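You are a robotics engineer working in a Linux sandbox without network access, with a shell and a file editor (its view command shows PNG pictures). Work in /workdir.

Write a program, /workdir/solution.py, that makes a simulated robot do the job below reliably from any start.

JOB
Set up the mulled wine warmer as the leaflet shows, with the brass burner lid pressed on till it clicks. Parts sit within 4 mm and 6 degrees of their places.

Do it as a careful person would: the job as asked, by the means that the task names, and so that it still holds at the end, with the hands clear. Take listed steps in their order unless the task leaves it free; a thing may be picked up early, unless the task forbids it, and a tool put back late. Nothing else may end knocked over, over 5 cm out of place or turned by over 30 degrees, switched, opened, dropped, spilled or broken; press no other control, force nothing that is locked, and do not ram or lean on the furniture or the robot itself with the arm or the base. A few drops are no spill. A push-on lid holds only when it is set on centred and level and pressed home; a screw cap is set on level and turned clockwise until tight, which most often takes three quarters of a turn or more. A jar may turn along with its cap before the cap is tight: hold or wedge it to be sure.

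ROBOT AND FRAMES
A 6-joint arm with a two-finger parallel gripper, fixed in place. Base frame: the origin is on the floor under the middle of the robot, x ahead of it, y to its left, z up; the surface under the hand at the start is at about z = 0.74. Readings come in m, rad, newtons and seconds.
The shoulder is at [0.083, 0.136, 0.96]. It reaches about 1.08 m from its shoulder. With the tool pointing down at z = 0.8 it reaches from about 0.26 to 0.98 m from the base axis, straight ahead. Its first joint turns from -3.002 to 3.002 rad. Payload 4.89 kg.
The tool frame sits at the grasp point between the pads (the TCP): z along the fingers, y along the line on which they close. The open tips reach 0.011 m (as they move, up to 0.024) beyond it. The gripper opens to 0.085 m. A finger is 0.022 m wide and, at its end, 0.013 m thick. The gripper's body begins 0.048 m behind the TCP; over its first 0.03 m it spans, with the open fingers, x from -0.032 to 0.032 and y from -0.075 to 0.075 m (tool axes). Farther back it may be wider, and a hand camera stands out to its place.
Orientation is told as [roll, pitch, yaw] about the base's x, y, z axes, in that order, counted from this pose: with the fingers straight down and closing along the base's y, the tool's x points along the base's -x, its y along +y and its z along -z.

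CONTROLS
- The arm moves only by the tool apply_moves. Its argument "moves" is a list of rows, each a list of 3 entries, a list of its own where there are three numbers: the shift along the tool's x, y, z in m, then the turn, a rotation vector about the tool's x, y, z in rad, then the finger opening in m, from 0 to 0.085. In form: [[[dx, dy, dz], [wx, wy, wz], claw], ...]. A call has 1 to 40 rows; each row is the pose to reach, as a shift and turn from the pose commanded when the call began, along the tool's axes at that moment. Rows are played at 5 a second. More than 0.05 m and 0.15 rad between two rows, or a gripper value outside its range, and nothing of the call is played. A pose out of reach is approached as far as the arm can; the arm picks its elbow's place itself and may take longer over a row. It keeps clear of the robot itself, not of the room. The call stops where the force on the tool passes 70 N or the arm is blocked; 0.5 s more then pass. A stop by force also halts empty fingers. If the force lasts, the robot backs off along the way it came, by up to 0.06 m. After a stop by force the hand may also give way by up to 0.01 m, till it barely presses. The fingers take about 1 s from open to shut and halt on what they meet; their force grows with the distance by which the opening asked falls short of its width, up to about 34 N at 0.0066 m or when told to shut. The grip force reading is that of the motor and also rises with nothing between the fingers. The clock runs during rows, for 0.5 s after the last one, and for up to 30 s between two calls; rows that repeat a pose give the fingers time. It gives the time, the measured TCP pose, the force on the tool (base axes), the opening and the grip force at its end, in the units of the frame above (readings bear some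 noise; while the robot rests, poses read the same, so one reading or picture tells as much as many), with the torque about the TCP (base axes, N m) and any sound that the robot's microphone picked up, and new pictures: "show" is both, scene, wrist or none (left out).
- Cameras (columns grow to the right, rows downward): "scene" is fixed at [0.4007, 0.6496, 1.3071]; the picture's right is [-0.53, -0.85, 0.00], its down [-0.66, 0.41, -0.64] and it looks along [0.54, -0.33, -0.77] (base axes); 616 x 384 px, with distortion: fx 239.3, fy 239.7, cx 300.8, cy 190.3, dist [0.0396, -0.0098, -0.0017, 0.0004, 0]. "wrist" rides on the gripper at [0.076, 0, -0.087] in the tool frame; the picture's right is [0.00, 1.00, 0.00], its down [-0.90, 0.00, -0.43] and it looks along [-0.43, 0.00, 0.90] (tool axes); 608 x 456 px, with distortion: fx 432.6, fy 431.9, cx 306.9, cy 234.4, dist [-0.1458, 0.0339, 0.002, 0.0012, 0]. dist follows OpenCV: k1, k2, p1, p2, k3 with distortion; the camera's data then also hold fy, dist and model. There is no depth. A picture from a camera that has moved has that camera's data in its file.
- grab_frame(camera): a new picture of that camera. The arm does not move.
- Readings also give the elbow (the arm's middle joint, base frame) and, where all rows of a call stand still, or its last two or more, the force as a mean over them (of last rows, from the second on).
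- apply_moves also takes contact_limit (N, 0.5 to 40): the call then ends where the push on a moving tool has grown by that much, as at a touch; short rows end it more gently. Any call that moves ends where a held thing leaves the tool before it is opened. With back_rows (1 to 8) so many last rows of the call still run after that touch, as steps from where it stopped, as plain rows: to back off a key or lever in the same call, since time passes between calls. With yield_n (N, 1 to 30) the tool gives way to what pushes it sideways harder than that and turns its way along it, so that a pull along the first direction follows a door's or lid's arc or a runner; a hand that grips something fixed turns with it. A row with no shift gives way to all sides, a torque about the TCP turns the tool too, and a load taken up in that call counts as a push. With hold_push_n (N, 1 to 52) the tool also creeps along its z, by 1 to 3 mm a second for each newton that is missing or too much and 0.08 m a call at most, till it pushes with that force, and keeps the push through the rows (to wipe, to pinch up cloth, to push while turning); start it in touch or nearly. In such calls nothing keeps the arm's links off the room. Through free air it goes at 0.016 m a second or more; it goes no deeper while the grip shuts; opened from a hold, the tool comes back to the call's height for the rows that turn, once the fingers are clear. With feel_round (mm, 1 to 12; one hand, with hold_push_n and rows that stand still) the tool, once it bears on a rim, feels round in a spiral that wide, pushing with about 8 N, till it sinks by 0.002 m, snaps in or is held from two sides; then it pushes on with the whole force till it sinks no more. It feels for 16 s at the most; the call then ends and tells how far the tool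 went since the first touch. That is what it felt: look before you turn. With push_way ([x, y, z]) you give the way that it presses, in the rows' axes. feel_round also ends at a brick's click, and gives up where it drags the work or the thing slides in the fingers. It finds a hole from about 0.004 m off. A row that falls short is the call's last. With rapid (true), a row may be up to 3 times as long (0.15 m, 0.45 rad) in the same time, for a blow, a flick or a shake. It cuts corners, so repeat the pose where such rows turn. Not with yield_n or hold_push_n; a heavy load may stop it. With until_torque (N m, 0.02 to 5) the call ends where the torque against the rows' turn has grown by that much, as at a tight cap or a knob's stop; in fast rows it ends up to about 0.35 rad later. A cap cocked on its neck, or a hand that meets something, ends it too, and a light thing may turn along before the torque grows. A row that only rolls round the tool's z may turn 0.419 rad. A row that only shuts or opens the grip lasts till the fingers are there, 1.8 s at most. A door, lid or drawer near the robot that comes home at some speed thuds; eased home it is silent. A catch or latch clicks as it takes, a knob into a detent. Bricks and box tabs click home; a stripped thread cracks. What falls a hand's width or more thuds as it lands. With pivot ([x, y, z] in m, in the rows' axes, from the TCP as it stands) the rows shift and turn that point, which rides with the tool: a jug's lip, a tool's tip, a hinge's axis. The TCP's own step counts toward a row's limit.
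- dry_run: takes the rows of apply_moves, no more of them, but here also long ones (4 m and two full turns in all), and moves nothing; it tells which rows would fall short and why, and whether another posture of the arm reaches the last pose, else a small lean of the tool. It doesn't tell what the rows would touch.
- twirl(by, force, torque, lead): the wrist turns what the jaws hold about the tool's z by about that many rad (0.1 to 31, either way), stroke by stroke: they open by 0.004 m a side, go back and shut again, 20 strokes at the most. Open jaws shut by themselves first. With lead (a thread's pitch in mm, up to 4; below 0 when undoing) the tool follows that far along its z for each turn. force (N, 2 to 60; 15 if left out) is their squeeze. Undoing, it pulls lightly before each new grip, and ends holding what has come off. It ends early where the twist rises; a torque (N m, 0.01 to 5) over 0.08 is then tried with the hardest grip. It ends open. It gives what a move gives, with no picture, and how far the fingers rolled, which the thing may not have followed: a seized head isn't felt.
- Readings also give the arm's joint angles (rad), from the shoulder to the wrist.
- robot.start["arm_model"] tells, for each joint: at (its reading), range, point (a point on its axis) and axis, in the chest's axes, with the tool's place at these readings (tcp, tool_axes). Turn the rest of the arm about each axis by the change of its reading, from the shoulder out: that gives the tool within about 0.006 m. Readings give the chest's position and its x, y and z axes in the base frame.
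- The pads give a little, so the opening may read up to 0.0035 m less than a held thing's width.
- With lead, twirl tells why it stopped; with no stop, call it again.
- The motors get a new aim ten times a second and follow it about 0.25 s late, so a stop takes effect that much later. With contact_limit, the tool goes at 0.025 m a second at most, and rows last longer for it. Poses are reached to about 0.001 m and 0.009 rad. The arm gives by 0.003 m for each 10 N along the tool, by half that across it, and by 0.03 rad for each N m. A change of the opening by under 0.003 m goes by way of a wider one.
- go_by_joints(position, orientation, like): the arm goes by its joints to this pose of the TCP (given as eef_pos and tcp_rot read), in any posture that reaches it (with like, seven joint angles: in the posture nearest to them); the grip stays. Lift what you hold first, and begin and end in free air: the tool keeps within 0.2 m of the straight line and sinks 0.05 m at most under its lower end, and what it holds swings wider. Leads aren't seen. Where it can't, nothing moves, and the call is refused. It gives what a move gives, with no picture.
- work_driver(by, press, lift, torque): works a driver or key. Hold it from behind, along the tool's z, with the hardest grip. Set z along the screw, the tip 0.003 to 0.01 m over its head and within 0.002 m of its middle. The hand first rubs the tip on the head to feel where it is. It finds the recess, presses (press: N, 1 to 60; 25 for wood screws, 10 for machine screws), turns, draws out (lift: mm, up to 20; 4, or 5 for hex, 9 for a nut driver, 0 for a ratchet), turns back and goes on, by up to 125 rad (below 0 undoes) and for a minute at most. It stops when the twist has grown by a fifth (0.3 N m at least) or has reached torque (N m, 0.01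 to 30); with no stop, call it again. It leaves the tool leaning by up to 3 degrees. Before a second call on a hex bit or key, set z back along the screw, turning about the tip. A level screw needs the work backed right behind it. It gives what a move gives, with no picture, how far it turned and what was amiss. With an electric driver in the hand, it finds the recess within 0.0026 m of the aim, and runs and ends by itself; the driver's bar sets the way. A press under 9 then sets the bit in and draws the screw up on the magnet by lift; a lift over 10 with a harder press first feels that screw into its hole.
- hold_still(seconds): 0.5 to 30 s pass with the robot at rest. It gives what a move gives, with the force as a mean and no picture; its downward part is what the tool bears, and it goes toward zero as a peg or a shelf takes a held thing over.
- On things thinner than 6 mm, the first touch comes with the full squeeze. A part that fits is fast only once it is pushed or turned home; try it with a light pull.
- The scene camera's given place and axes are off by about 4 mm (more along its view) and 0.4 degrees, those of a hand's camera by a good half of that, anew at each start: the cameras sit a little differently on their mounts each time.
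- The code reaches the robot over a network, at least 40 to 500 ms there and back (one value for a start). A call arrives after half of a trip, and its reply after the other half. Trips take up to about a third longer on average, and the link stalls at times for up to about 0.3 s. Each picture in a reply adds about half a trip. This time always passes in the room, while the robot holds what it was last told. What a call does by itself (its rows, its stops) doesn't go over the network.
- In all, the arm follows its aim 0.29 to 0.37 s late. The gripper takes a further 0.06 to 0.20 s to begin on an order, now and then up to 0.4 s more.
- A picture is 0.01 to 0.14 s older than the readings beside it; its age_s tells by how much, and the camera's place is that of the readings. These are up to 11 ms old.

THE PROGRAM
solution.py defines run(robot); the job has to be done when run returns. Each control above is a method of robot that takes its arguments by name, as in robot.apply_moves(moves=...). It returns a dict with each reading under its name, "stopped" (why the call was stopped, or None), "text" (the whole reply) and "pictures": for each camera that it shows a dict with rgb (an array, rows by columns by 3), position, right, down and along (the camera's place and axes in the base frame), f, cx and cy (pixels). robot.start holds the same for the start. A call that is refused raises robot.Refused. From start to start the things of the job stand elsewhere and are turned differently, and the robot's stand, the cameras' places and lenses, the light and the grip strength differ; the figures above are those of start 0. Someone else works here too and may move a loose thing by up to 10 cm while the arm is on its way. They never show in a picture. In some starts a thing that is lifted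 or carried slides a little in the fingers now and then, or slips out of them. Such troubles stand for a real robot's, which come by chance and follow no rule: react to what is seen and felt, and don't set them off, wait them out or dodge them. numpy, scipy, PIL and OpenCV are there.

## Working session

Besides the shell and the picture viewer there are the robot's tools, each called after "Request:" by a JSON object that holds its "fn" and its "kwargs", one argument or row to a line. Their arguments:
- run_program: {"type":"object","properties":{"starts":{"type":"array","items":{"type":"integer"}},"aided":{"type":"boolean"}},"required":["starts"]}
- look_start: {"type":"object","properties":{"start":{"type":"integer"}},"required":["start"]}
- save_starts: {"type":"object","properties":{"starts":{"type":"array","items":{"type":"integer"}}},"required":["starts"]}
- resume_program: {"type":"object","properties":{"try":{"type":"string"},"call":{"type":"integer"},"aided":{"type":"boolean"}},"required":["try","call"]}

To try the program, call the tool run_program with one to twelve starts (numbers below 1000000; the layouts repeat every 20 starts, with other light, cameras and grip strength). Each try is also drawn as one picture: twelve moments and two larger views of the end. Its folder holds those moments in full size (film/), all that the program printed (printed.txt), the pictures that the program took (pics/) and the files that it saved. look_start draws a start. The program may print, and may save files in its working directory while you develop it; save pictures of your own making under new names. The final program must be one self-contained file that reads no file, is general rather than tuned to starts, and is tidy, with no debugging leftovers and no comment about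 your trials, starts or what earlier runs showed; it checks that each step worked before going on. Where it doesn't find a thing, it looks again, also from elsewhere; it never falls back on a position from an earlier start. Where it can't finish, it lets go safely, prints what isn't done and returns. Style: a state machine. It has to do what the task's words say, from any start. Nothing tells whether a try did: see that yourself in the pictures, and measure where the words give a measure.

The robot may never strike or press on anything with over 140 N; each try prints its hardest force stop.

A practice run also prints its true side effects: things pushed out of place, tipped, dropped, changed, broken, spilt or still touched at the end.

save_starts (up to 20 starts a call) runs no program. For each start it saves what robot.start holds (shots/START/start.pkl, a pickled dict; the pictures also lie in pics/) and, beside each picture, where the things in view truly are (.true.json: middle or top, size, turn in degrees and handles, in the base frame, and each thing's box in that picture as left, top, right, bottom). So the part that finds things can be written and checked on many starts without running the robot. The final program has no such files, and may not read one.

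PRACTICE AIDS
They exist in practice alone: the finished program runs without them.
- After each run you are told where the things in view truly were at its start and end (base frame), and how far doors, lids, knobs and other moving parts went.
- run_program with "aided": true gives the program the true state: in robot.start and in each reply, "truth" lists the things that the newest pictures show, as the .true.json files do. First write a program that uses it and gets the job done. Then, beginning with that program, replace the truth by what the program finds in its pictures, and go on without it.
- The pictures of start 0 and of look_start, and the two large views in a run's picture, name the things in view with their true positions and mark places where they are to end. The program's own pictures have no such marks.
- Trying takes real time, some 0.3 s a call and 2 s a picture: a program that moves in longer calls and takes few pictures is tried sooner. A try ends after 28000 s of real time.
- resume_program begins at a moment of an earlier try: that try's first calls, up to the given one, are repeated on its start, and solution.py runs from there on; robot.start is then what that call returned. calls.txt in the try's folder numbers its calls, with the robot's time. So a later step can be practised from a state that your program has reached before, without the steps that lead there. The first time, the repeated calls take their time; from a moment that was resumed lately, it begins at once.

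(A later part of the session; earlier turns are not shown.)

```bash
            gap = min(under.gap(hand, None), *(around.gap(shifted(hand, z * UP), loose) for z in (0, 0.04, 0.08)))
            upright = step.part != "lid" or lean_of(hand) < 0.1
            if gap > 0.006 and upright and reachable(hand) and awkwardness(hand, gap) < best[0]:
                best = (awkwardness(hand, gap), target)
        if best[1] is None:
            raise Trouble(f"The {step.part} needs another hold", self.put_down)
        return best[1]

    def choose_spot(self):
        """The part on a free spot of the table, near by, where it is easy to grasp anew."""
        step, room, here = self.step, self.room(self.step.part), self.arm.aim
        spots = [spot for spot in grid(0.5, 0.05) + place(self.poses["stand"]) * [1, 1, 0] if not self.outside(spot)]
        best = (np.inf, None)
        for rank, rest in enumerate(step.rests(self.held)):
            for spot, yaw in product(spots, np.arange(12) * np.pi / 6):
                target = level(spot, yaw) @ rest
                hand = target @ inverse(self.held)
                above = backed(hand, 0.1)
                cost = (3 * rank + apart(spot, place(here)) + 0.1 * abs(wrist_roll(hand) - wrist_roll(here))
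                        + 20 * self.exposure(above) + 10 * max(0.0, stretch(hand) - 0.85))
                if cost < best[0] and reachable(hand) and reachable(above):
                    gap = min(room.gap(hand, OPEN, self.load()), room.gap(above, OPEN))
                    cost += awkwardness(hand, gap - 0.025)
                    if gap > 0.005 and cost < best[0]:
                        best = (cost, target)
        if best[1] is None:
            raise Trouble(f"There is no room to put the {step.part} down", self.back_off)
        return best[1]

    # ------------------------------------------------------------ states

    def get_ready(self):
        self.arm.unfold()
        return self.survey

    def survey(self):
        """Finds the stand, gauges the hand's camera on it, and finds all the rest."""
        self.poses.clear()
        scene = View(self.robot.grab_frame(camera="scene")["pictures"]["scene"])
        if not self.seek("stand", [scene], self.lookouts(place(self.arm.pose), (0, 60, 120, -60, -120))):
            raise Trouble("The stand wasn't found", self.survey)
        middle = place(self.poses["stand"])
        views = [self.look_from(pose) for pose in self.lookouts(middle, (70, 20, -30, -80, -130))]
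        found = best_of((found for view in views[1:] if (found := self.find("stand", [view]))), 0.85)
        if not found or found.score < SEEN:
            raise Trouble("The stand isn't where it seemed to be", self.survey)
        self.poses["stand"], = fit([(SHAPES["stand"], found.pose, views)], ON_TABLE, (9, 6, 4, 3, 2), self.mount)
        middle = place(self.poses["stand"])
        more = self.lookouts(middle, (-100, -50, 0, 50, 100, 150), 0.4) + self.lookouts(middle, (150, 50, -50, -150), 0)
        for name in ("leaflet", "kettle", "cup", "lid", "basket", "loaf", "cradle"):
            self.seek(name, views, more)
        near = [self.look_from(hand_at([*middle[:2], 1.0], bearing(middle) + by)) for by in (-1.6, 1.4)]
        stand, = fit([(SHAPES["stand"], self.poses["stand"], views + near)], ON_TABLE, (5, 4, 3, 2, 2), self.mount)
        if min(agreement(view, SHAPES["stand"], stand)[0] for view in near) < SURE:
            raise Trouble("The stand has moved", self.survey)
        self.poses["stand"] = stand
        self.area = cv2.convexHull(np.float32([place(pose)[:2] for pose in self.poses.values()]))
        self.troubles = 0
        return self.approach

    def search(self):
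        """Looks for the part where it was last, then all over the table."""
        name, middle = self.step.part, place(self.poses["stand"])
        last = self.poses.pop(name, None)
        self.arm.claw = OPEN
        if last is not None and self.examine(place(last), 0.16):
            return self.approach
        doubted = []
        for lookout in self.lookouts(middle, (-30, -80, 20, -130, 70, 120)) + self.lookouts(middle, (180, 60, -60), 0):
            for found in self.fallen([self.look_from(lookout)], middle, 0.75)[:2]:
                if found.score > HINT and all(apart(place(found.pose), spot) > 0.06 for spot in doubted):
                    doubted.append(place(found.pose))
                    if self.examine(doubted[-1], 0.08):
                        return self.approach
        if self.examine(middle, 0.16):
            return self.approach
        self.troubles += 3
        raise Trouble(f"The {name} wasn't found", self.search)

    def approach(self):
        """Brings the open hand just over the part, checking twice where the part is."""
        step = self.step
        if step.part not in self.poses:
            return self.search
        self.arm.claw = OPEN
        self.hand = self.choose_grasp()
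        view = self.look_from(backed(self.hand, FAR))
        if not self.realign(view):
            raise Trouble(f"The {step.part} has moved", self.approach)
        self.arm.claw = step.width(self.poses[step.part]) + WIDE
        self.moved_freely(self.arm.move(backed(self.hand, NEAR)))
        if not self.realign(self.look(), [view]):
            raise Trouble(f"The {step.part} has moved", self.approach)
        return self.grasp

    def realign(self, view, earlier=()):
        """Takes the grasp along with the part; a round part's spin tells nothing."""
        before = self.poses[self.step.part]
        stayed = self.follow(view, earlier)
        after = self.poses[self.step.part]
        if not self.step.shape.period:
            after = after @ level(0 * UP, yaw_of(inverse(after) @ before))
        self.hand = after @ inverse(before) @ self.hand
        return stayed

    def grasp(self):
        """Lowers the fingers round the part, shuts them gently and lifts it a little."""
        step, arm, pose = self.step, self.arm, self.poses[self.step.part]
        if not arm.land(self.hand, step=0.005, contact_limit=5):
            self.failed.append(self.hand)
            raise Trouble(f"The fingers didn't get round the {step.part}", self.back_off)
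        found = settle(step.shape, pose, [self.look()], freedom(step.shape, pose), (8, 5, 3, 2))
        if found.score < 0.35 or travelled(step.part, pose, found.pose) > 0.004:
            raise Trouble(f"The {step.part} isn't between the fingers", self.back_off)
        arm.grip(step.width(pose) - step.squeeze)
        if not arm.holds or arm.opening > step.width(pose) + 0.003:
            arm.grip(step.width(pose) + WIDE)
            self.failed.append(self.hand)
            raise Trouble(f"The fingers didn't shut on the {step.part} as they should", self.back_off)
        self.held = step.squared(inverse(arm.pose) @ pose)
        self.held[1, 3] -= place(inverse(arm.pose) @ self.hand)[1]
        self.moved_freely(arm.move(backed(arm.aim, 0.045), 0.012))
        self.gauge_hold(self.look())
        return self.carry if on_table(step.shape, pose) and not is_tipped(pose) else self.put_down

    def put_down(self):
        """Sets the part on the table, to take a better hold of it."""
        self.set_aside()
        raise Trouble(f"The {self.step.part} was set down for a new hold", self.search)

    def carry(self):
        """Carries the part to a point near its seat, and looks at both."""
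        base = self.step.base
        self.target = self.choose_turn()
        found = settle(SHAPES[base], self.poses[base], [self.look_past_load(base)], IN_PLACE)
        if found.score < SEEN or travelled(base, self.poses[base], found.pose) > 0.004:
            raise Trouble(f"The {base} isn't where it was", self.relocate)
        self.poses[base] = shifted(self.poses[base], 0.6 * (place(found.pose) - place(self.poses[base])))
        return self.seat

    def relocate(self):
        """Finds the stand again, or the kettle if that hides it, and with it all that is built."""
        name, base, seat, views = "kettle" if "kettle" in self.built else "stand", self.step.base, self.target, []
        for yaw in (-0.9, 0.0, 0.9):
            self.target = seat @ level(0.14 * UP, yaw)
            views.append(self.look_past_load(name))
        self.target = seat
        found = best_of((found for view in views for found in sightings_near(view, SHAPES[name], self.poses[name])), 0.85)
        found = settle(SHAPES[name], found.pose, views)
        if found.score < SEEN:
            raise Trouble(f"The {name} wasn't found", self.relocate)
        if travelled(name, self.poses[name], found.pose) > 0.003:
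            change = found.pose @ inverse(self.poses[name])
            for thing in ["stand", *self.built]:
                self.poses[thing] = change @ self.poses[thing]
            return self.carry
        found = settle(SHAPES[base], self.poses[base], views)
        if found.score > HINT and travelled(base, self.poses[base], found.pose) < 0.004:
            return self.seat
        self.set_aside()
        raise Trouble(f"The {self.built.pop()} is out of its place", self.search)

    def seat(self):
        """Lowers the part into its seat; where it stays on the rim, tries again a little to each side."""
        step = self.step
        self.target = middle = self.choose_turn()
        self.travel(self.placing_hand(step.entry + 0.02))
        self.moved_freely(self.arm.move(self.placing_hand(step.entry + 0.004), 0.008))
        self.arm.grip(0.0)
        for offset in step.probes:
            self.gauge_hold(self.look())
            self.target = middle @ offset
            short = self.lower(step.entry)
            if -0.0055 < short < (0.0048 if step.part == "lid" else 0.0035):
                return self.press if step.part == "lid" else self.check
            self.moved_freely(self.arm.lift(max(0.004, step.entry - short), 0.005))
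        self.moved_freely(self.arm.lift(0.02))
        raise Trouble(f"The {step.part} didn't go into its seat", self.put_down)

    def press(self):
        """Presses the lid home till it clicks."""
        arm = self.arm
        arm.heard = ""
        arm.play([arm.aim] * 15, hold_push_n=45)
        arm.unload()
        if not arm.heard:
            arm.lift(0.03, 0.005)
            raise Trouble("The lid didn't click", self.carry)
        return self.check

    def check(self):
        """Lets go and looks whether the part sits where it belongs."""
        step, seat = self.step, self.target
        self.let_go()
        self.moved_freely(self.arm.lift(0.07))
        self.arm.claw = OPEN
        found = best_of((settle(step.shape, seat, [self.look_from(hand)], ON_TABLE, (8, 5, 3, 2, 2))
                         for hand in self.over_stand(max(0.96, seat[2, 3] + step.pinch[0] + 0.15))), SEEN)
        if step.part != "lid":
            if found.score < HINT or travelled(step.part, self.seat_pose(), found.pose) > 0.004:
                raise Trouble(f"The {step.part} isn't seen in its place", self.search)
            self.poses[step.part] = found.pose
        self.built.append(step.part)
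        self.failed.clear()
        self.troubles = 0
        return self.approach if len(self.built) < len(STEPS) else self.finish

    def back_off(self):
        self.arm.move(within_reach(backed(self.arm.aim, NEAR)), 0.013, contact_limit=15)
        self.moved_freely(True)
        return self.survey if self.area is None else self.approach if self.held is None else self.carry

    def recover(self):
        """Takes the hand up and away from a part that has fallen."""
        self.poses[self.step.part] = level([*place(self.arm.pose)[:2], TABLE])
        self.arm.grip(self.arm.opening + LOOSE)
        self.arm.move(within_reach(shifted(backed(self.arm.aim, 0.08), 0.04 * UP)), 0.02)
        return self.search

    def finish(self):
        self.arm.lift(0.02)
        print("The mulled wine warmer is set up.")

    def give_up(self):
        """Puts down what the hand holds, clears the work and tells what is left to do."""
        try:
            if self.held is not None:
                self.set_aside()
            self.arm.lift(max(0.0, 1.05 - self.arm.aim[2, 3]), contact_limit=10)
        except (Trouble, self.robot.Refused) as trouble:
            print(f"{trouble}.")
        print("Not done: " + "; ".join(step.task for step in STEPS[len(self.built):]) + ".")


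def run(robot):
    job = Job(robot)
    job.run(job.get_ready)
E
python3 - <<'E'
exec(open('/workdir/dev/ed.py').read())
sub(A,"from dataclasses import dataclass, field\n","from dataclasses import dataclass, field\nfrom itertools import islice, product\n")
sub(E_,"facing=None","toward=None");sub(E_,"elif facing is None","elif toward is None");sub(E_,"place(pose) - facing)","place(pose) - toward)")
sub('dev/t3.py',"facing=S","toward=S")
sub(G,"""        return max(0.0, *(self.outside(point) - 0.08 for point in (place(hand), wrist_joints(hand)[0])
                          if apart(point, ARM_AXIS) > 0.45))""","""        return max(max(0.0, self.outside(point) - 0.08) * (apart(point, ARM_AXIS) > 0.45)
                   for point in (place(hand), wrist_joints(hand)[0]))""")
E
cat > dev/t8.py <<'E'
exec(open('/workdir/dev/ds.py').read())
import types
class Stop(Exception): pass
def mkjob(d):
    j=Job.__new__(Job);j.poses=dict(d['poses']);j.built=list(d['built']);j.held=d['held'];j.failed=[];j.mount=d['mount']
    j.arm=types.SimpleNamespace(aim=d['hand'],pose=d['hand'],opening=d['opening'],claw=0.0);return j
def area(run):
    for f in sorted(glob.glob(run+'/snap_*.pkl')):
        d=pickle.load(open(f,'rb'))
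        if len(d['poses'])==8: return cv2.convexHull(np.float32([place(p)[:2] for p in d['poses'].values()]))
if __name__=='__main__':
  for run in sorted(glob.glob('/workdir/runs/'+sys.argv[1])):
    A=area(run);done=set();line=run[-2:];t0=time.process_time()
    for f in sorted(glob.glob(run+'/snap_*.pkl')):
        d=pickle.load(open(f,'rb'))
        if d['held'] is None or len(d['built']) in done: continue
        done.add(len(d['built']));j=mkjob(d);j.area=A;v=snap(run,f[-7:-4],d['mount']);j.past_load=v.from_hand().past(j.load());j.arm.aim=shifted(j.arm.aim,-.02*UP)
        try: j.target=j.choose_turn()
        except Trouble: line+=' none';continue
        def lf(goal):
            global line
            over=j.placing_hand(j.step.entry+.02);r=j.route(j.arm.aim,goal);r2=j.route(goal,over);z=lambda R:max((p@j.held)[2,3] for p in R)-TABLE
            b=j.step.base;w=copy(j.past_load);w.stated=goal@w.stated;px=trace(w,SHAPES[b],j.poses[b])[1];s=w.index(px)[2]
            line+=f" {j.step.part[:3]} z{z(r)*100:.0f}/{z(r2)*100:.0f} d{apart(place(goal),place(over))*100:.0f} n{s.sum()}";raise Stop
        j.look_from=lf
        try: j.look_past_load(j.step.base)
        except Stop: pass
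    print(line,f'{time.process_time()-t0:.0f}s',flush=True)
E
python3 dev/t8.py '017*' > /tmp/a1 & python3 dev/t8.py '018*' > /tmp/a2; wait; cat /tmp/a1 /tmp/a2
```

```text
t0 cup z8/8 d9 n176 lid z7/10 d14 n130 ket z21/21 d14 n112 bas z11/11 d11 n314 cra z19/19 d9 n411 loa z19/19 d0 n262 16s
t1 cup z13/13 d16 n105 lid z7/10 d14 n82 ket z12/12 d16 n158 bas z15/15 d12 n218 cra z19/19 d13 n450 loa z19/19 d0 n228 13s
t2 cup z19/4 d0 n248 lid z7/10 d11 n172 ket z12/12 d16 n148 bas z15/15 d11 n421 cra z20/20 d11 n419 loa z20/20 d0 n219 12s
25 cup z14/8 d8 n164 lid z7/10 d12 n178 ket z21/21 d16 n123 bas z15/15 d11 n393 cra z20/20 d13 n201 loa z20/20 d0 n215 14s
t3 cup z8/8 d8 n160 lid z7/10 d12 n183 ket z12/12 d18 n148 bas z15/15 d14 n217 cra z19/19 d4 n366 loa z19/19 d0 n228 12s
t4 cup z19/4 d0 n261 lid z11/11 d11 n292 ket z15/12 d14 n164 bas z18/15 d14 n219 cra z19/19 d8 n409 loa z19/19 d0 n344 18s
t6 cup z7/4 d0 n254 lid z7/10 d11 n209 ket z21/21 d16 n116 bas z15/15 d11 n324 cra z20/20 d6 n403 loa z20/20 d0 n214 14s
t7 cup z11/4 d0 n244 lid z7/10 d12 n115 ket z21/21 d16 n121 bas z15/15 d13 n195 cra z19/19 d4 n362 loa z19/19 d0 n261 15s
10 cup z13/4 d0 n255 lid z7/10 d13 n160 ket z12/21 d16 n116 bas z15/15 d11 n459 cra z19/19 d9 n292 loa z19/19 d0 n212 11s
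11 cup z20/4 d0 n258 lid z16/10 d14 n109 ket z12/21 d18 n140 bas z15/15 d11 n253 cra z19/19 d12 n393 loa z20/19 d0 n219 13s
12 cup z14/8 d8 n163 lid z7/10 d14 n96 ket z21/21 d17 n134 bas z14/11 d11 n304 cra z20/20 d9 n369 loa z20/20 d0 n262 16s
14 cup z13/4 d0 n256 none ket z21/21 d16 n114 bas z15/15 d11 n405 cra z19/19 d9 n491 loa z19/19 d0 n215 12s
15 cup z13/13 d8 n227 2s
16 cup z10/4 d0 n248 lid z11/11 d18 n77 ket z21/21 d13 n131 8s
17 cup z8/8 d9 n179 lid z7/10 d13 n176 ket z15/21 d16 n136 bas z11/11 d12 n281 cra z20/20 d9 n337 loa z20/20 d0 n231 13s
18 cup z14/8 d6 n287 lid z11/11 d11 n292 ket z19/19 d18 n136 bas z20/20 d11 n329 cra z20/20 d4 n570 loa z20/20 d0 n224 16s
19 cup z19/4 d0 n257 3s
t5 cup z14/8 d8 n156 lid z7/10 d12 n184 ket z21/21 d16 n123 bas z15/15 d11 n389 cra z20/20 d9 n333 loa z20/20 d0 n216 15s
t8 cup z16/4 d0 n252 lid z11/11 d11 n294 ket z16/19 d20 n149 bas z15/15 d11 n432 cra z23/20 d8 n477 loa z20/20 d0 n215 18s
t9 cup z16/4 d0 n250 lid z7/13 d13 n155 ket z12/12 d14 n181 bas z15/15 d13 n198 cra z19/19 d6 n383 loa z19/19 d0 n218 10s
```

```bash
cd /workdir && ls -la . src dev && wc -l src/* dev/tail.py && cat build.sh
```

```text
.:
total 156
drwxr-xr-x 11 agent agent  4096 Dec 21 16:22 .
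drwxr-xr-x 22 root  root   4096 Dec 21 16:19 ..
drwxr-xr-x  2 agent agent  4096 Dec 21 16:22 __pycache__
-rwxr-xr-x  1 agent agent   171 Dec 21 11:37 build.sh
drwxr-xr-x  2 agent agent  4096 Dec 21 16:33 dev
-rw-r--r--  1 agent agent  1961 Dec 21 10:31 devlib.py
-rw-r--r--  1 agent agent   370 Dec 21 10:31 ex1.py
-rw-r--r--  1 agent agent  1782 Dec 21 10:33 ex2.py
-rw-r--r--  1 agent agent   986 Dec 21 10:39 ex3.py
-rw-r--r--  1 agent agent  2923 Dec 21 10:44 ex4.py
-rw-r--r--  1 agent agent  1205 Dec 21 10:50 ex5.py
-rw-r--r--  1 agent agent  1104 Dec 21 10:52 ex6.py
-rw-r--r--  1 agent agent   140 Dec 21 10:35 flip.py
-rwxr-xr-x  1 agent agent   323 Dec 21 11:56 lg.sh
-rw-r--r--  1 agent agent   614 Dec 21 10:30 mont.py
drwxr-xr-x  2 agent agent  4096 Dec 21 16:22 pics
drwxr-xr-x 67 agent agent  4096 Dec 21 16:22 runs
drwxr-xr-x 42 agent agent  4096 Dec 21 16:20 shots
-rw-r--r--  1 agent agent 66726 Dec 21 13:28 solution.py
drwxr-xr-x  2 agent agent  4096 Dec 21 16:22 src
drwxr-xr-x  2 agent agent  4096 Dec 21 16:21 src_v1
drwxr-xr-x  2 agent agent  4096 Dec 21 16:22 src_v2
drwxr-xr-x  3 agent agent  4096 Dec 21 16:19 start0

dev:
total 180
drwxr-xr-x  2 agent agent  4096 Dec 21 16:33 .
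drwxr-xr-x 11 agent agent  4096 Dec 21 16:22 ..
-rw-r--r--  1 agent agent 30935 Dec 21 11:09 cal.pkl
-rw-r--r--  1 agent agent   370 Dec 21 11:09 cal.py
-rw-r--r--  1 agent agent  1092 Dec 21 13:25 drops.py
-rw-r--r--  1 agent agent  1871 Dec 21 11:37 ds.py
-rw-r--r--  1 agent agent   383 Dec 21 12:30 ed.py
-rw-r--r--  1 agent agent  1945 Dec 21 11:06 f1.py
-rw-r--r--  1 agent agent  2987 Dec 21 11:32 f2.py
-rw-r--r--  1 agent agent   985 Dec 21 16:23 g1.py
-rw-r--r--  1 agent agent  1171 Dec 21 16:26 g2.py
-rw-r--r--  1 agent agent   686 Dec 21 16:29 g3.py
-rw-r--r--  1 agent agent  1438 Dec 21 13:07 inhand.py
-rw-r--r--  1 agent agent  2761 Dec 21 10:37 m1.py
-rw-r--r--  1 agent agent   985 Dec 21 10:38 m2.py
-rw-r--r--  1 agent agent   484 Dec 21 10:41 m3.py
-rw-r--r--  1 agent agent   809 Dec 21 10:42 m4.py
-rw-r--r--  1 agent agent   631 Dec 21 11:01 m5.py
-rw-r--r--  1 agent agent  4367 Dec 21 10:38 meas.py
-rw-r--r--  1 agent agent  1290 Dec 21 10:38 p1.pkl
-rw-r--r--  1 agent agent  3336 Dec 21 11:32 pfit.py
-rw-r--r--  1 agent agent   980 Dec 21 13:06 sm.py
-rw-r--r--  1 agent agent   363 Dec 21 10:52 snapper.py
-rw-r--r--  1 agent agent  1023 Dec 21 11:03 t1.py
-rw-r--r--  1 agent agent   776 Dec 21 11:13 t2.py
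-rw-r--r--  1 agent agent  1112 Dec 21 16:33 t3.py
-rw-r--r--  1 agent agent   813 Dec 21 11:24 t4.py
-rw-r--r--  1 agent agent  1441 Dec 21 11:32 t5.py
-rw-r--r--  1 agent agent   953 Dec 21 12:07 t6.py
-rw-r--r--  1 agent agent   619 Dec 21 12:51 t7.py
-rw-r--r--  1 agent agent  1685 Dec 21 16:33 t8.py
-rw-r--r--  1 agent agent  3976 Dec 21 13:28 tail.py
-rw-r--r--  1 agent agent   903 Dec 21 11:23 v1.py
-rw-r--r--  1 agent agent   558 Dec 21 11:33 v2.py
-rw-r--r--  1 agent agent   723 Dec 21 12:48 v3.py
-rw-r--r--  1 agent agent   764 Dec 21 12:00 v4.py
-rw-r--r--  1 agent agent   976 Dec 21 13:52 zscan.py

src:
total 96
drwxr-xr-x  2 agent agent  4096 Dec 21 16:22 .
drwxr-xr-x 11 agent agent  4096 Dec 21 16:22 ..
-rw-r--r--  1 agent agent  2467 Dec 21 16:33 a_base.py
-rw-r--r--  1 agent agent  6535 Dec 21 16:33 b_arm.py
-rw-r--r--  1 agent agent  8888 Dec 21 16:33 c_shapes.py
-rw-r--r--  1 agent agent 17609 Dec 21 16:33 d_vision.py
-rw-r--r--  1 agent agent  3494 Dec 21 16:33 e_finder.py
-rw-r--r--  1 agent agent  8403 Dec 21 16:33 f_plan.py
-rw-r--r--  1 agent agent 27756 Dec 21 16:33 g_job.py
   98 src/a_base.py
  157 src/b_arm.py
  174 src/c_shapes.py
  343 src/d_vision.py
   82 src/e_finder.py
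  176 src/f_plan.py
  536 src/g_job.py
   59 dev/tail.py
 1625 total
#!/bin/sh
cd /workdir; if [ "$1" = final ]; then cat src/[a-g]_*.py > solution.py; else cat src/[a-g]_*.py dev/tail.py > solution.py; fi
python3 -m py_compile solution.py
```

```bash
cd /workdir && cat src/a_*.py src/b_*.py src/c_*.py
```

```text
"""Sets up the mulled wine warmer in the order that its leaflet gives.

The fuel cup goes into the stand's ring, the burner lid is pressed onto the cup,
the kettle hangs in the forks, the spice basket goes into the kettle, the cradle
lies across the kettle and the sugar loaf stands in the cradle.

Things are found by fitting models of their shapes to the pictures. A state
machine (class Job) takes each part through look, grasp, carry, seat and check.
Lengths are in metres, angles in radians, poses are 4 x 4 matrices.
"""
from copy import copy
from dataclasses import dataclass, field
from itertools import islice, product

import cv2
import numpy as np
from scipy.ndimage import map_coordinates, maximum_filter
from scipy.spatial.transform import Rotation

TABLE = 0.74
OPEN = 0.085
UP = np.array([0.0, 0.0, 1.0])
FINGERS_DOWN = np.diag([-1.0, 1.0, -1.0])


# ---------------------------------------------------------------- poses

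def rigid(position=(0, 0, 0), rotation=None):
    pose = np.eye(4)
    pose[:3, 3] = position
    if rotation is not None:
        pose[:3, :3] = rotation
    return pose


def turn(vector):
    return cv2.Rodrigues(np.array(vector, float))[0]


def rotvec(rotation):
    return Rotation.from_matrix(rotation).as_rotvec()


def level(position, yaw=0.0):
    return rigid(position, turn(yaw * UP))


def hand_at(position, yaw, lean=0.0):
    """The tool pointing down, its camera looking toward yaw; lean lifts the view."""
    return rigid(position, turn(yaw * UP) @ turn([0, -lean, 0]) @ FINGERS_DOWN)


def shifted(pose, by):
    return rigid(by) @ pose


def moved(pose, six):
    """A pose shifted along, and turned about, the base's axes."""
    return rigid(place(pose) + six[:3], turn(six[3:6]) @ pose[:3, :3])


def inverse(pose):
    return rigid(-pose[:3, :3].T @ pose[:3, 3], pose[:3, :3].T)


def apply(pose, points):
    return points @ pose[:3, :3].T + pose[:3, 3]


def place(pose):
    return pose[:3, 3].copy()


def yaw_of(pose):
    return np.arctan2(-pose[0, 1], pose[1, 1])


def tilt_of(pose):
    return np.arccos(np.clip(pose[2, 2], -1, 1))


def wrap(angle, period=2 * np.pi):
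    return (angle + period / 2) % period - period / 2


def bearing(point):
    return np.arctan2(point[1], point[0])


def heading(yaw):
    return np.array([np.cos(yaw), np.sin(yaw), 0.0])


def apart(a, b):
    """Distance between points, seen from above."""
    return np.linalg.norm(np.subtract(a, b)[..., :2], axis=-1)


# ---------------------------------------------------------------- the arm

ARM_AXIS = np.array([0.06, 0.0, 0.96])      # the first joint's axis, at the shoulder's height
ARM_LENGTH = 0.817                          # upper arm and forearm together


def arm_bearing(point):
    """Direction of the arm's plane with the wrist at a point: the wrist is offset from it."""
    return bearing(point - ARM_AXIS) - np.arcsin(0.134 / max(apart(point, ARM_AXIS), 0.2))


def wrist_roll(pose):
    return wrap(yaw_of(pose) - arm_bearing(place(pose)))


def wrist_joints(pose):
    """The middles of the wrist's three housings, from the hand to the forearm."""
    last = place(pose) - 0.242 * pose[:3, 2]
    left = heading(arm_bearing(last) + np.pi / 2)
    back = np.cross(left, pose[:3, 2])
    middle = last + 0.1 * back / np.linalg.norm(back)
    return last, middle, middle - 0.127 * left


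def stretch(pose):
    """How far the arm is stretched out; 1 with the elbow straight."""
    return np.linalg.norm(wrist_joints(pose)[2] - ARM_AXIS) / ARM_LENGTH


def cramp(pose):
    """How much too near to the robot the hand or the wrist is."""
    return max(0.0, 0.24 - apart(place(pose), ARM_AXIS), 0.225 - apart(wrist_joints(pose)[1], ARM_AXIS))


def reachable(pose):
    return stretch(pose) < 0.985 and not cramp(pose) and min(joint[2] for joint in wrist_joints(pose)) > TABLE + 0.09


def within_reach(pose):
    """The pose, moved toward or away from the robot if the arm needs that."""
    outward = heading(bearing(place(pose) - ARM_AXIS))
    for _ in range(5):
        pose = shifted(pose, outward * (cramp(pose) - max(0.0, stretch(pose) - 0.985) * ARM_LENGTH))
    return pose


def path(start, goal, step=0.035, swing=0.13):
    """Poses along a straight line; the wrist rolls the way that stays inside its range."""
    yaws = [arm_bearing(place(pose)) + wrist_roll(pose) for pose in (start, goal)]
    leans = [turn(-yaw * UP) @ pose[:3, :3] for yaw, pose in zip(yaws, (start, goal))]
    lean = rotvec(leans[1] @ leans[0].T)
    shift, spin = place(goal) - place(start), yaws[1] - yaws[0]
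    count = max(1, int(np.ceil(max(np.linalg.norm(shift) / step,
                                   np.hypot(spin, np.linalg.norm(lean)) / swing))))
    return [rigid(place(start) + t * shift, turn((yaws[0] + t * spin) * UP) @ turn(t * lean) @ leans[0])
            for t in np.arange(1, count + 1) / count]


def through(start, corners, *steps):
    """Poses along straight lines from one corner to the next."""
    poses = [start]
    for corner in corners:
        if np.abs(corner - poses[-1]).max() > 1e-4:
            poses += path(poses[-1], corner, *steps)
    return poses[1:] or poses


class Arm:
    """Moves the tool to poses in the base frame and keeps track of the commanded pose."""

    ROWS = 40

    def __init__(self, robot):
        self.robot = robot
        self.reading = robot.start
        self.aim = self.pose
        self.claw = OPEN
        self.heard = ""

    @property
    def pose(self):
        rotation = Rotation.from_euler("xyz", self.reading["tcp_rot"]).as_matrix()
        return rigid(self.reading["eef_pos"], rotation @ FINGERS_DOWN)

    @property
    def opening(self):
        return self.reading["opening"]

    @property
    def holds(self):
        return self.opening > 0.002 and self.reading["grip_force"] > 1.0

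    def rows(self, poses):
        steps = [inverse(self.aim) @ pose for pose in poses]
        return [[place(s).tolist(), rotvec(s[:3, :3]).tolist(), float(self.claw)] for s in steps]

    def play(self, poses, **options):
        """Plays the poses; tells whether the tool got to the last one without a stop."""
        for first in range(0, len(poses), self.ROWS):
            chunk = poses[first:first + self.ROWS]
            self.reading = self.robot.apply_moves(moves=self.rows(chunk), **options)
            self.heard += str(self.reading.get("heard", ""))
            self.aim = chunk[-1]
            if self.reading["stopped"] or np.linalg.norm(place(self.aim) - place(self.pose)) > 0.015:
                self.aim = self.pose
                return False
        return True

    def move(self, goal, step=0.035, **options):
        poses = path(self.aim, goal, step)
        return self.play(poses + poses[-1:], **options)

    def land(self, goal, **options):
        """Moves to a pose and corrects what the readings show to be left over."""
        done = self.move(goal, **options)
        for _ in range(4):
            shift, spin = place(goal) - place(self.pose), rotvec(goal[:3, :3] @ self.pose[:3, :3].T)
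            if not done or (np.abs(shift).max() < 0.0005 and np.abs(spin).max() < 0.005):
                break
            done = self.move(moved(self.aim, 0.8 * np.concatenate([shift, spin])))
        return done

    def lift(self, height, step=0.02, **options):
        return self.move(shifted(self.aim, height * UP), step, **options)

    def grip(self, claw):
        self.claw = claw
        return self.play([self.aim] * 2)

    def unload(self):
        """Eases off a downward push."""
        for _ in range(6):
            push = self.reading["ft_force"][2]
            if push > 2.5:
                self.lift(0.00025 * push + 0.0005, 0.004)
            self.aim = self.pose

    def take_posture(self, base, shoulder, elbow):
        """Goes to these angles of the first three joints, with the fingers down."""
        like, model = [base, shoulder, 0.0, elbow, shoulder + elbow, np.pi / 2, 0.0], self.robot.start["arm_model"]
        pose = rigid(self.reading["chest position"], np.transpose(self.reading["chest axes"]))
        for point, axis, angle in zip(model["point"], model["axis"], np.subtract(like, model["at"])):
            pose = pose @ rigid(point, turn(angle * np.array(axis))) @ inverse(rigid(point))
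        self.reading = self.robot.go_by_joints(position=apply(pose, np.array(model["tcp"])).tolist(),
                                               orientation=[0.0, 0.0, wrap(base)], like=like)
        self.aim = self.pose

    def unfold(self):
        """Swings an arm that is bent over backward up, over and round to face its work."""
        base, shoulder = self.reading["joint angles"][:2]
        if shoulder < -0.8:
            facing = float(np.clip(arm_bearing(place(self.pose)), -1.1, 1.1))
            self.take_posture(base, -1.3, 1.1)
            for angle in np.linspace(base, facing, 3):
                self.take_posture(float(angle), -0.1, 1.1)
            self.take_posture(facing, -0.1, 1.55)

# ---------------------------------------------------------------- shapes
# A shape's frame is at the middle of its underside, z up, x along its length.

def circle(radius, z, count=40):
    angles = np.arange(count) * 2 * np.pi / count
    return np.column_stack([radius * np.cos(angles), radius * np.sin(angles), np.full(count, z)])


def lathe(*profile):
    """A convex round body from (radius, z) pairs."""
    return np.vstack([circle(radius, z, 48) for radius, z in profile])


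def box(xs, ys, zs):
    return np.array([[x, y, z] for x in xs for y in ys for z in zs], float)


def both_ends(points):
    return [points, points * [-1, -1, 1]]


def facing(direction, cone):
    """Says from where a mark can be seen: within this many degrees of a direction."""
    return np.cos(np.radians(cone)) * direction / np.linalg.norm(direction, axis=-1, keepdims=True)


ABOVE, BELOW, ANYWHERE = facing(UP, 75), facing(-UP, 75), 0 * UP
OUTSIDE = facing(circle(1.0, 0.0, 600), 70)     # for each point of a rim on an outer wall


def edge(points, tangents, contrast, seen_from):
    """An edge has a row for each point: place, tangent, from where it is seen, contrast."""
    return np.column_stack([*np.broadcast_arrays(points, tangents, seen_from), np.full(len(points), contrast)])


def rim(radius, z, seen_from=ABOVE, contrast=0):
    points = circle(radius, z, 600)
    return edge(points, np.cross(UP, points) / radius, contrast, seen_from)


def ridge(start, end, contrast=0, seen_from=ABOVE):
    start, end = np.array(start, float), np.array(end, float)
    points = start + np.outer((np.arange(60) + 0.5) / 60, end - start)
    return edge(points, (end - start) / np.linalg.norm(end - start), contrast, seen_from)


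@dataclass(eq=False)
class Shape:
    pieces: list                                    # convex bodies, as their corners
    edges: list = field(default_factory=list)       # edges that show inside the outline
    paint: list = field(default_factory=list)       # (colour, points that have it, from where)
    period: float = 0.0                             # turn after which it looks the same; 0: round
    core: "Shape" = None                            # what looks the same at any turn
    core_offset: float = 0.006                      # how far the core may be found from the middle
    contrast: int = 0                               # -1: darker than what is around it
    fine: list = field(default_factory=list)        # edges that only a close view shows
    tipped: tuple = ()                              # tilts at which it may come to rest after a fall

    @property
    def corners(self):
        return np.vstack(self.pieces)

    def resting(self, tilt, z=TABLE):
        """Its pose over the origin, tipped by an angle and lying on a level plane."""
        pose = rigid(rotation=turn([0, tilt, 0]))
        corners = apply(pose, self.corners)
        return shifted(pose, [-corners[:, 0].mean(), 0.0, z - corners[:, 2].min()])


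def make_stand():
    plate = np.vstack([circle(radius, z, 24) + [x, y, 0] for radius, z in ((0.0198, 0), (0.0198, 0.009), (0.019, 0.01))
                       for x in (-0.08, 0.08) for y in (-0.04, 0.04)])
    pieces, thickness = [plate], (0.0793, 0.0847)
    for outline in ([(0.0258, 0.01), (0.0136, 0.0495)], [(0.0136, 0.0495), (0.0136, 0.1257)],
                    [(0.0136, 0.1257), (0.0207, 0.1423), (0.0207, 0.15)]):
        pieces += both_ends(np.vstack([box(thickness, (-y, y), [z]) for y, z in outline]))
    prong = [(0.0133, 0.15), (0.0207, 0.15), (0.0207, 0.17), (0.017, 0.17), (0.0133, 0.162)]
    for side in (-1, 1):
        pieces += both_ends(np.vstack([box(thickness, [side * y], [z]) for y, z in prong]))
    dark = ("dark", np.vstack([circle(0.05, 0.01, 12), circle(0.036, 0.01, 8)]), ANYWHERE)
    core = Shape([], paint=[dark, ("light", circle(0.125, 0.0, 16), ANYWHERE)])
    return Shape(pieces, paint=[dark], period=np.pi, core=core, core_offset=0.04, contrast=-1)


def make_kettle():
    body = lathe((0.055, 0.0), (0.059, 0.004), (0.06, 0.08))
    arm = box((0.059, 0.088), (-0.012, 0.012), (0.077, 0.08))
    block = np.vstack([box((0.0874, 0.1197), (-0.0114, 0.0114), (0.074, 0.0868)),
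                       box((0.0897, 0.1174), (-0.0136, 0.0136), (0.074, 0.0868)),
                       box((0.0897, 0.1174), (-0.0114, 0.0114), (0.0717, 0.089))])
    lip = rim(0.058, 0.08)
    sides = [ridge((end * 0.061, y, 0.08), (end * 0.083, y, 0.08)) for end in (-1, 1) for y in (-0.012, 0.012)]
    wall = circle(0.059, 0.08, 24)
    handles = both_ends(np.vstack([box((0.066, 0.074), (-0.005, 0.005), [0.08]),
                                   box((0.097, 0.11), (-0.005, 0.005), [0.089])]))
    return Shape([body, *both_ends(arm), *both_ends(block)], [lip, rim(0.06, 0.08), *sides],
                 [("warm", np.vstack([wall, *handles]), ANYWHERE)], np.pi,
                 Shape([body], [lip], [("copper", wall, ANYWHERE)]), 0.009)


def make_cradle():
    ring = lathe((0.0269, 0.0), (0.0276, 0.0173))
    strip = box((-0.0853, 0.0853), (-0.0117, 0.0117), (0.0, 0.0033))
    rims = [rim(0.0275, 0.017), rim(0.0238, 0.016)]
    steel = ("plain", circle(0.014, 0.003, 8), ANYWHERE)
    slots = [ridge((x + side * 0.0014, -0.013, 0.0037), (x + side * 0.0014, 0.013, 0.0037), side)
             for x in (-0.012, 0.0, 0.012) for side in (-1, 1)]
    return Shape([ring, strip], rims + slots, [steel], np.pi, Shape([ring], rims, [steel]), tipped=(np.pi,))


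def on_leaflet(points):
    """Points given across and up the leaflet's face, which leans back."""
    across, up = np.array(points, float).T
    return np.column_stack([across - 0.134, up * 0.5, up * 0.866])


def make_leaflet():
    """Its frame is on its lower edge, under the dark picture "from above"."""
    board = on_leaflet([(x, y) for x in (-0.21, 0.21) for y in (0.0, 0.305)])
    foot = box((-0.344, 0.076), (0.0, 0.193), [0.0])
    frame = [ridge(*on_leaflet(ends), 0, ANYWHERE) for ends in (
        [(0.09, 0.02), (0.178, 0.02)], [(0.09, 0.079), (0.178, 0.079)],
        [(0.084, 0.024), (0.084, 0.04)], [(0.184, 0.024), (0.184, 0.04)])]
    ink = on_leaflet([(x, y) for x in (0.092, 0.176) for y in (0.028, 0.036, 0.064, 0.072)]
                     + [(-0.016, 0.028), (0.016, 0.025), (-0.154, 0.209), (-0.122, 0.2)])
    paper = on_leaflet([(x, y) for x in (-0.18, -0.09, -0.05, 0.05) for y in (0.025, 0.05, 0.07)])
    pot = on_leaflet([(-0.006, 0.047), (0.006, 0.047), (-0.137, 0.137)])
    core = Shape([], paint=[("dark", circle(0.042, 0.043, 16), ANYWHERE), ("light", circle(0.075, 0.043, 12), ANYWHERE)])
    paint = [("dark", ink, ANYWHERE), ("light", paper, ANYWHERE), ("copper", pot, ANYWHERE)]
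    return Shape([np.vstack([board, foot])], frame, paint, 2 * np.pi, core, 0.04)


def make_cup():
    edges = [rim(0.024, 0.0344), rim(0.0208, 0.0344), rim(0.0225, 0.0, BELOW)]
    bead = [rim(0.0242, 0.0272, OUTSIDE, -1), rim(0.0242, 0.0292, OUTSIDE, 1)]
    paint = [("blue", circle(0.012, 0.032, 8), ABOVE), ("plain", circle(0.012, 0.0, 8), BELOW)]
    return Shape([lathe((0.0225, 0.0), (0.0242, 0.0015), (0.0242, 0.0344))], edges, paint,
                 fine=bead, tipped=(np.pi / 2, np.pi))


def make_lid():
    return Shape([lathe((0.0274, 0.0), (0.0274, 0.0104)), lathe((0.016, 0.01), (0.016, 0.022))],
                 [rim(0.0107, 0.0224), rim(0.0245, 0.0, BELOW)],
                 [("brass", circle(0.022, 0.01, 12), ANYWHERE)], tipped=(np.pi,))


def make_basket():
    pieces = [lathe((0.019, 0.0), (0.0197, 0.004), (0.0197, 0.05)), lathe((0.02, 0.05), (0.02, 0.0583))]
    edges = [rim(0.0168, 0.0583), rim(0.019, 0.0, BELOW)]
    band = [rim(0.02, 0.0583, OUTSIDE), rim(0.02, 0.0488, OUTSIDE, -1), rim(0.02, 0.0507, OUTSIDE, 1)]
    paint = [("copper", circle(0.011, 0.055, 10), ABOVE), ("plain", circle(0.0205, 0.058, 12), ANYWHERE),
             ("plain", circle(0.011, 0.0, 10), BELOW),
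             ("pierced", box([-0.018], (-0.006, 0.006), (0.015, 0.025, 0.035)), facing(heading(np.pi), 45))]
    return Shape(pieces, edges, paint, fine=band, tipped=(np.pi / 2, np.pi))


def make_loaf():
    return Shape([lathe((0.021, 0.0), (0.0228, 0.002), (0.0202, 0.05), (0.013, 0.092), (0.0046, 0.102))], [],
                 [("smooth", np.outer((0.01, 0.03, 0.05, 0.07, 0.085), UP), ANYWHERE)], tipped=(1.63,))


SHAPES = {"stand": make_stand(), "leaflet": make_leaflet(), "kettle": make_kettle(), "cup": make_cup(),
          "lid": make_lid(), "basket": make_basket(), "cradle": make_cradle(), "loaf": make_loaf()}


def finger_pieces(opening):
    """The two fingers with their links, in the tool's frame."""
    half = opening / 2
    tip = 0.024 - 0.013 * (opening / OPEN) ** 2.3
    pad = box((-0.0115, 0.0115), (half, half + 0.014), (tip - 0.04, tip))
    link = box((-0.02, 0.02), (half, half + 0.036), (tip - 0.06, tip - 0.036))
    return both_ends(pad) + both_ends(link)
```

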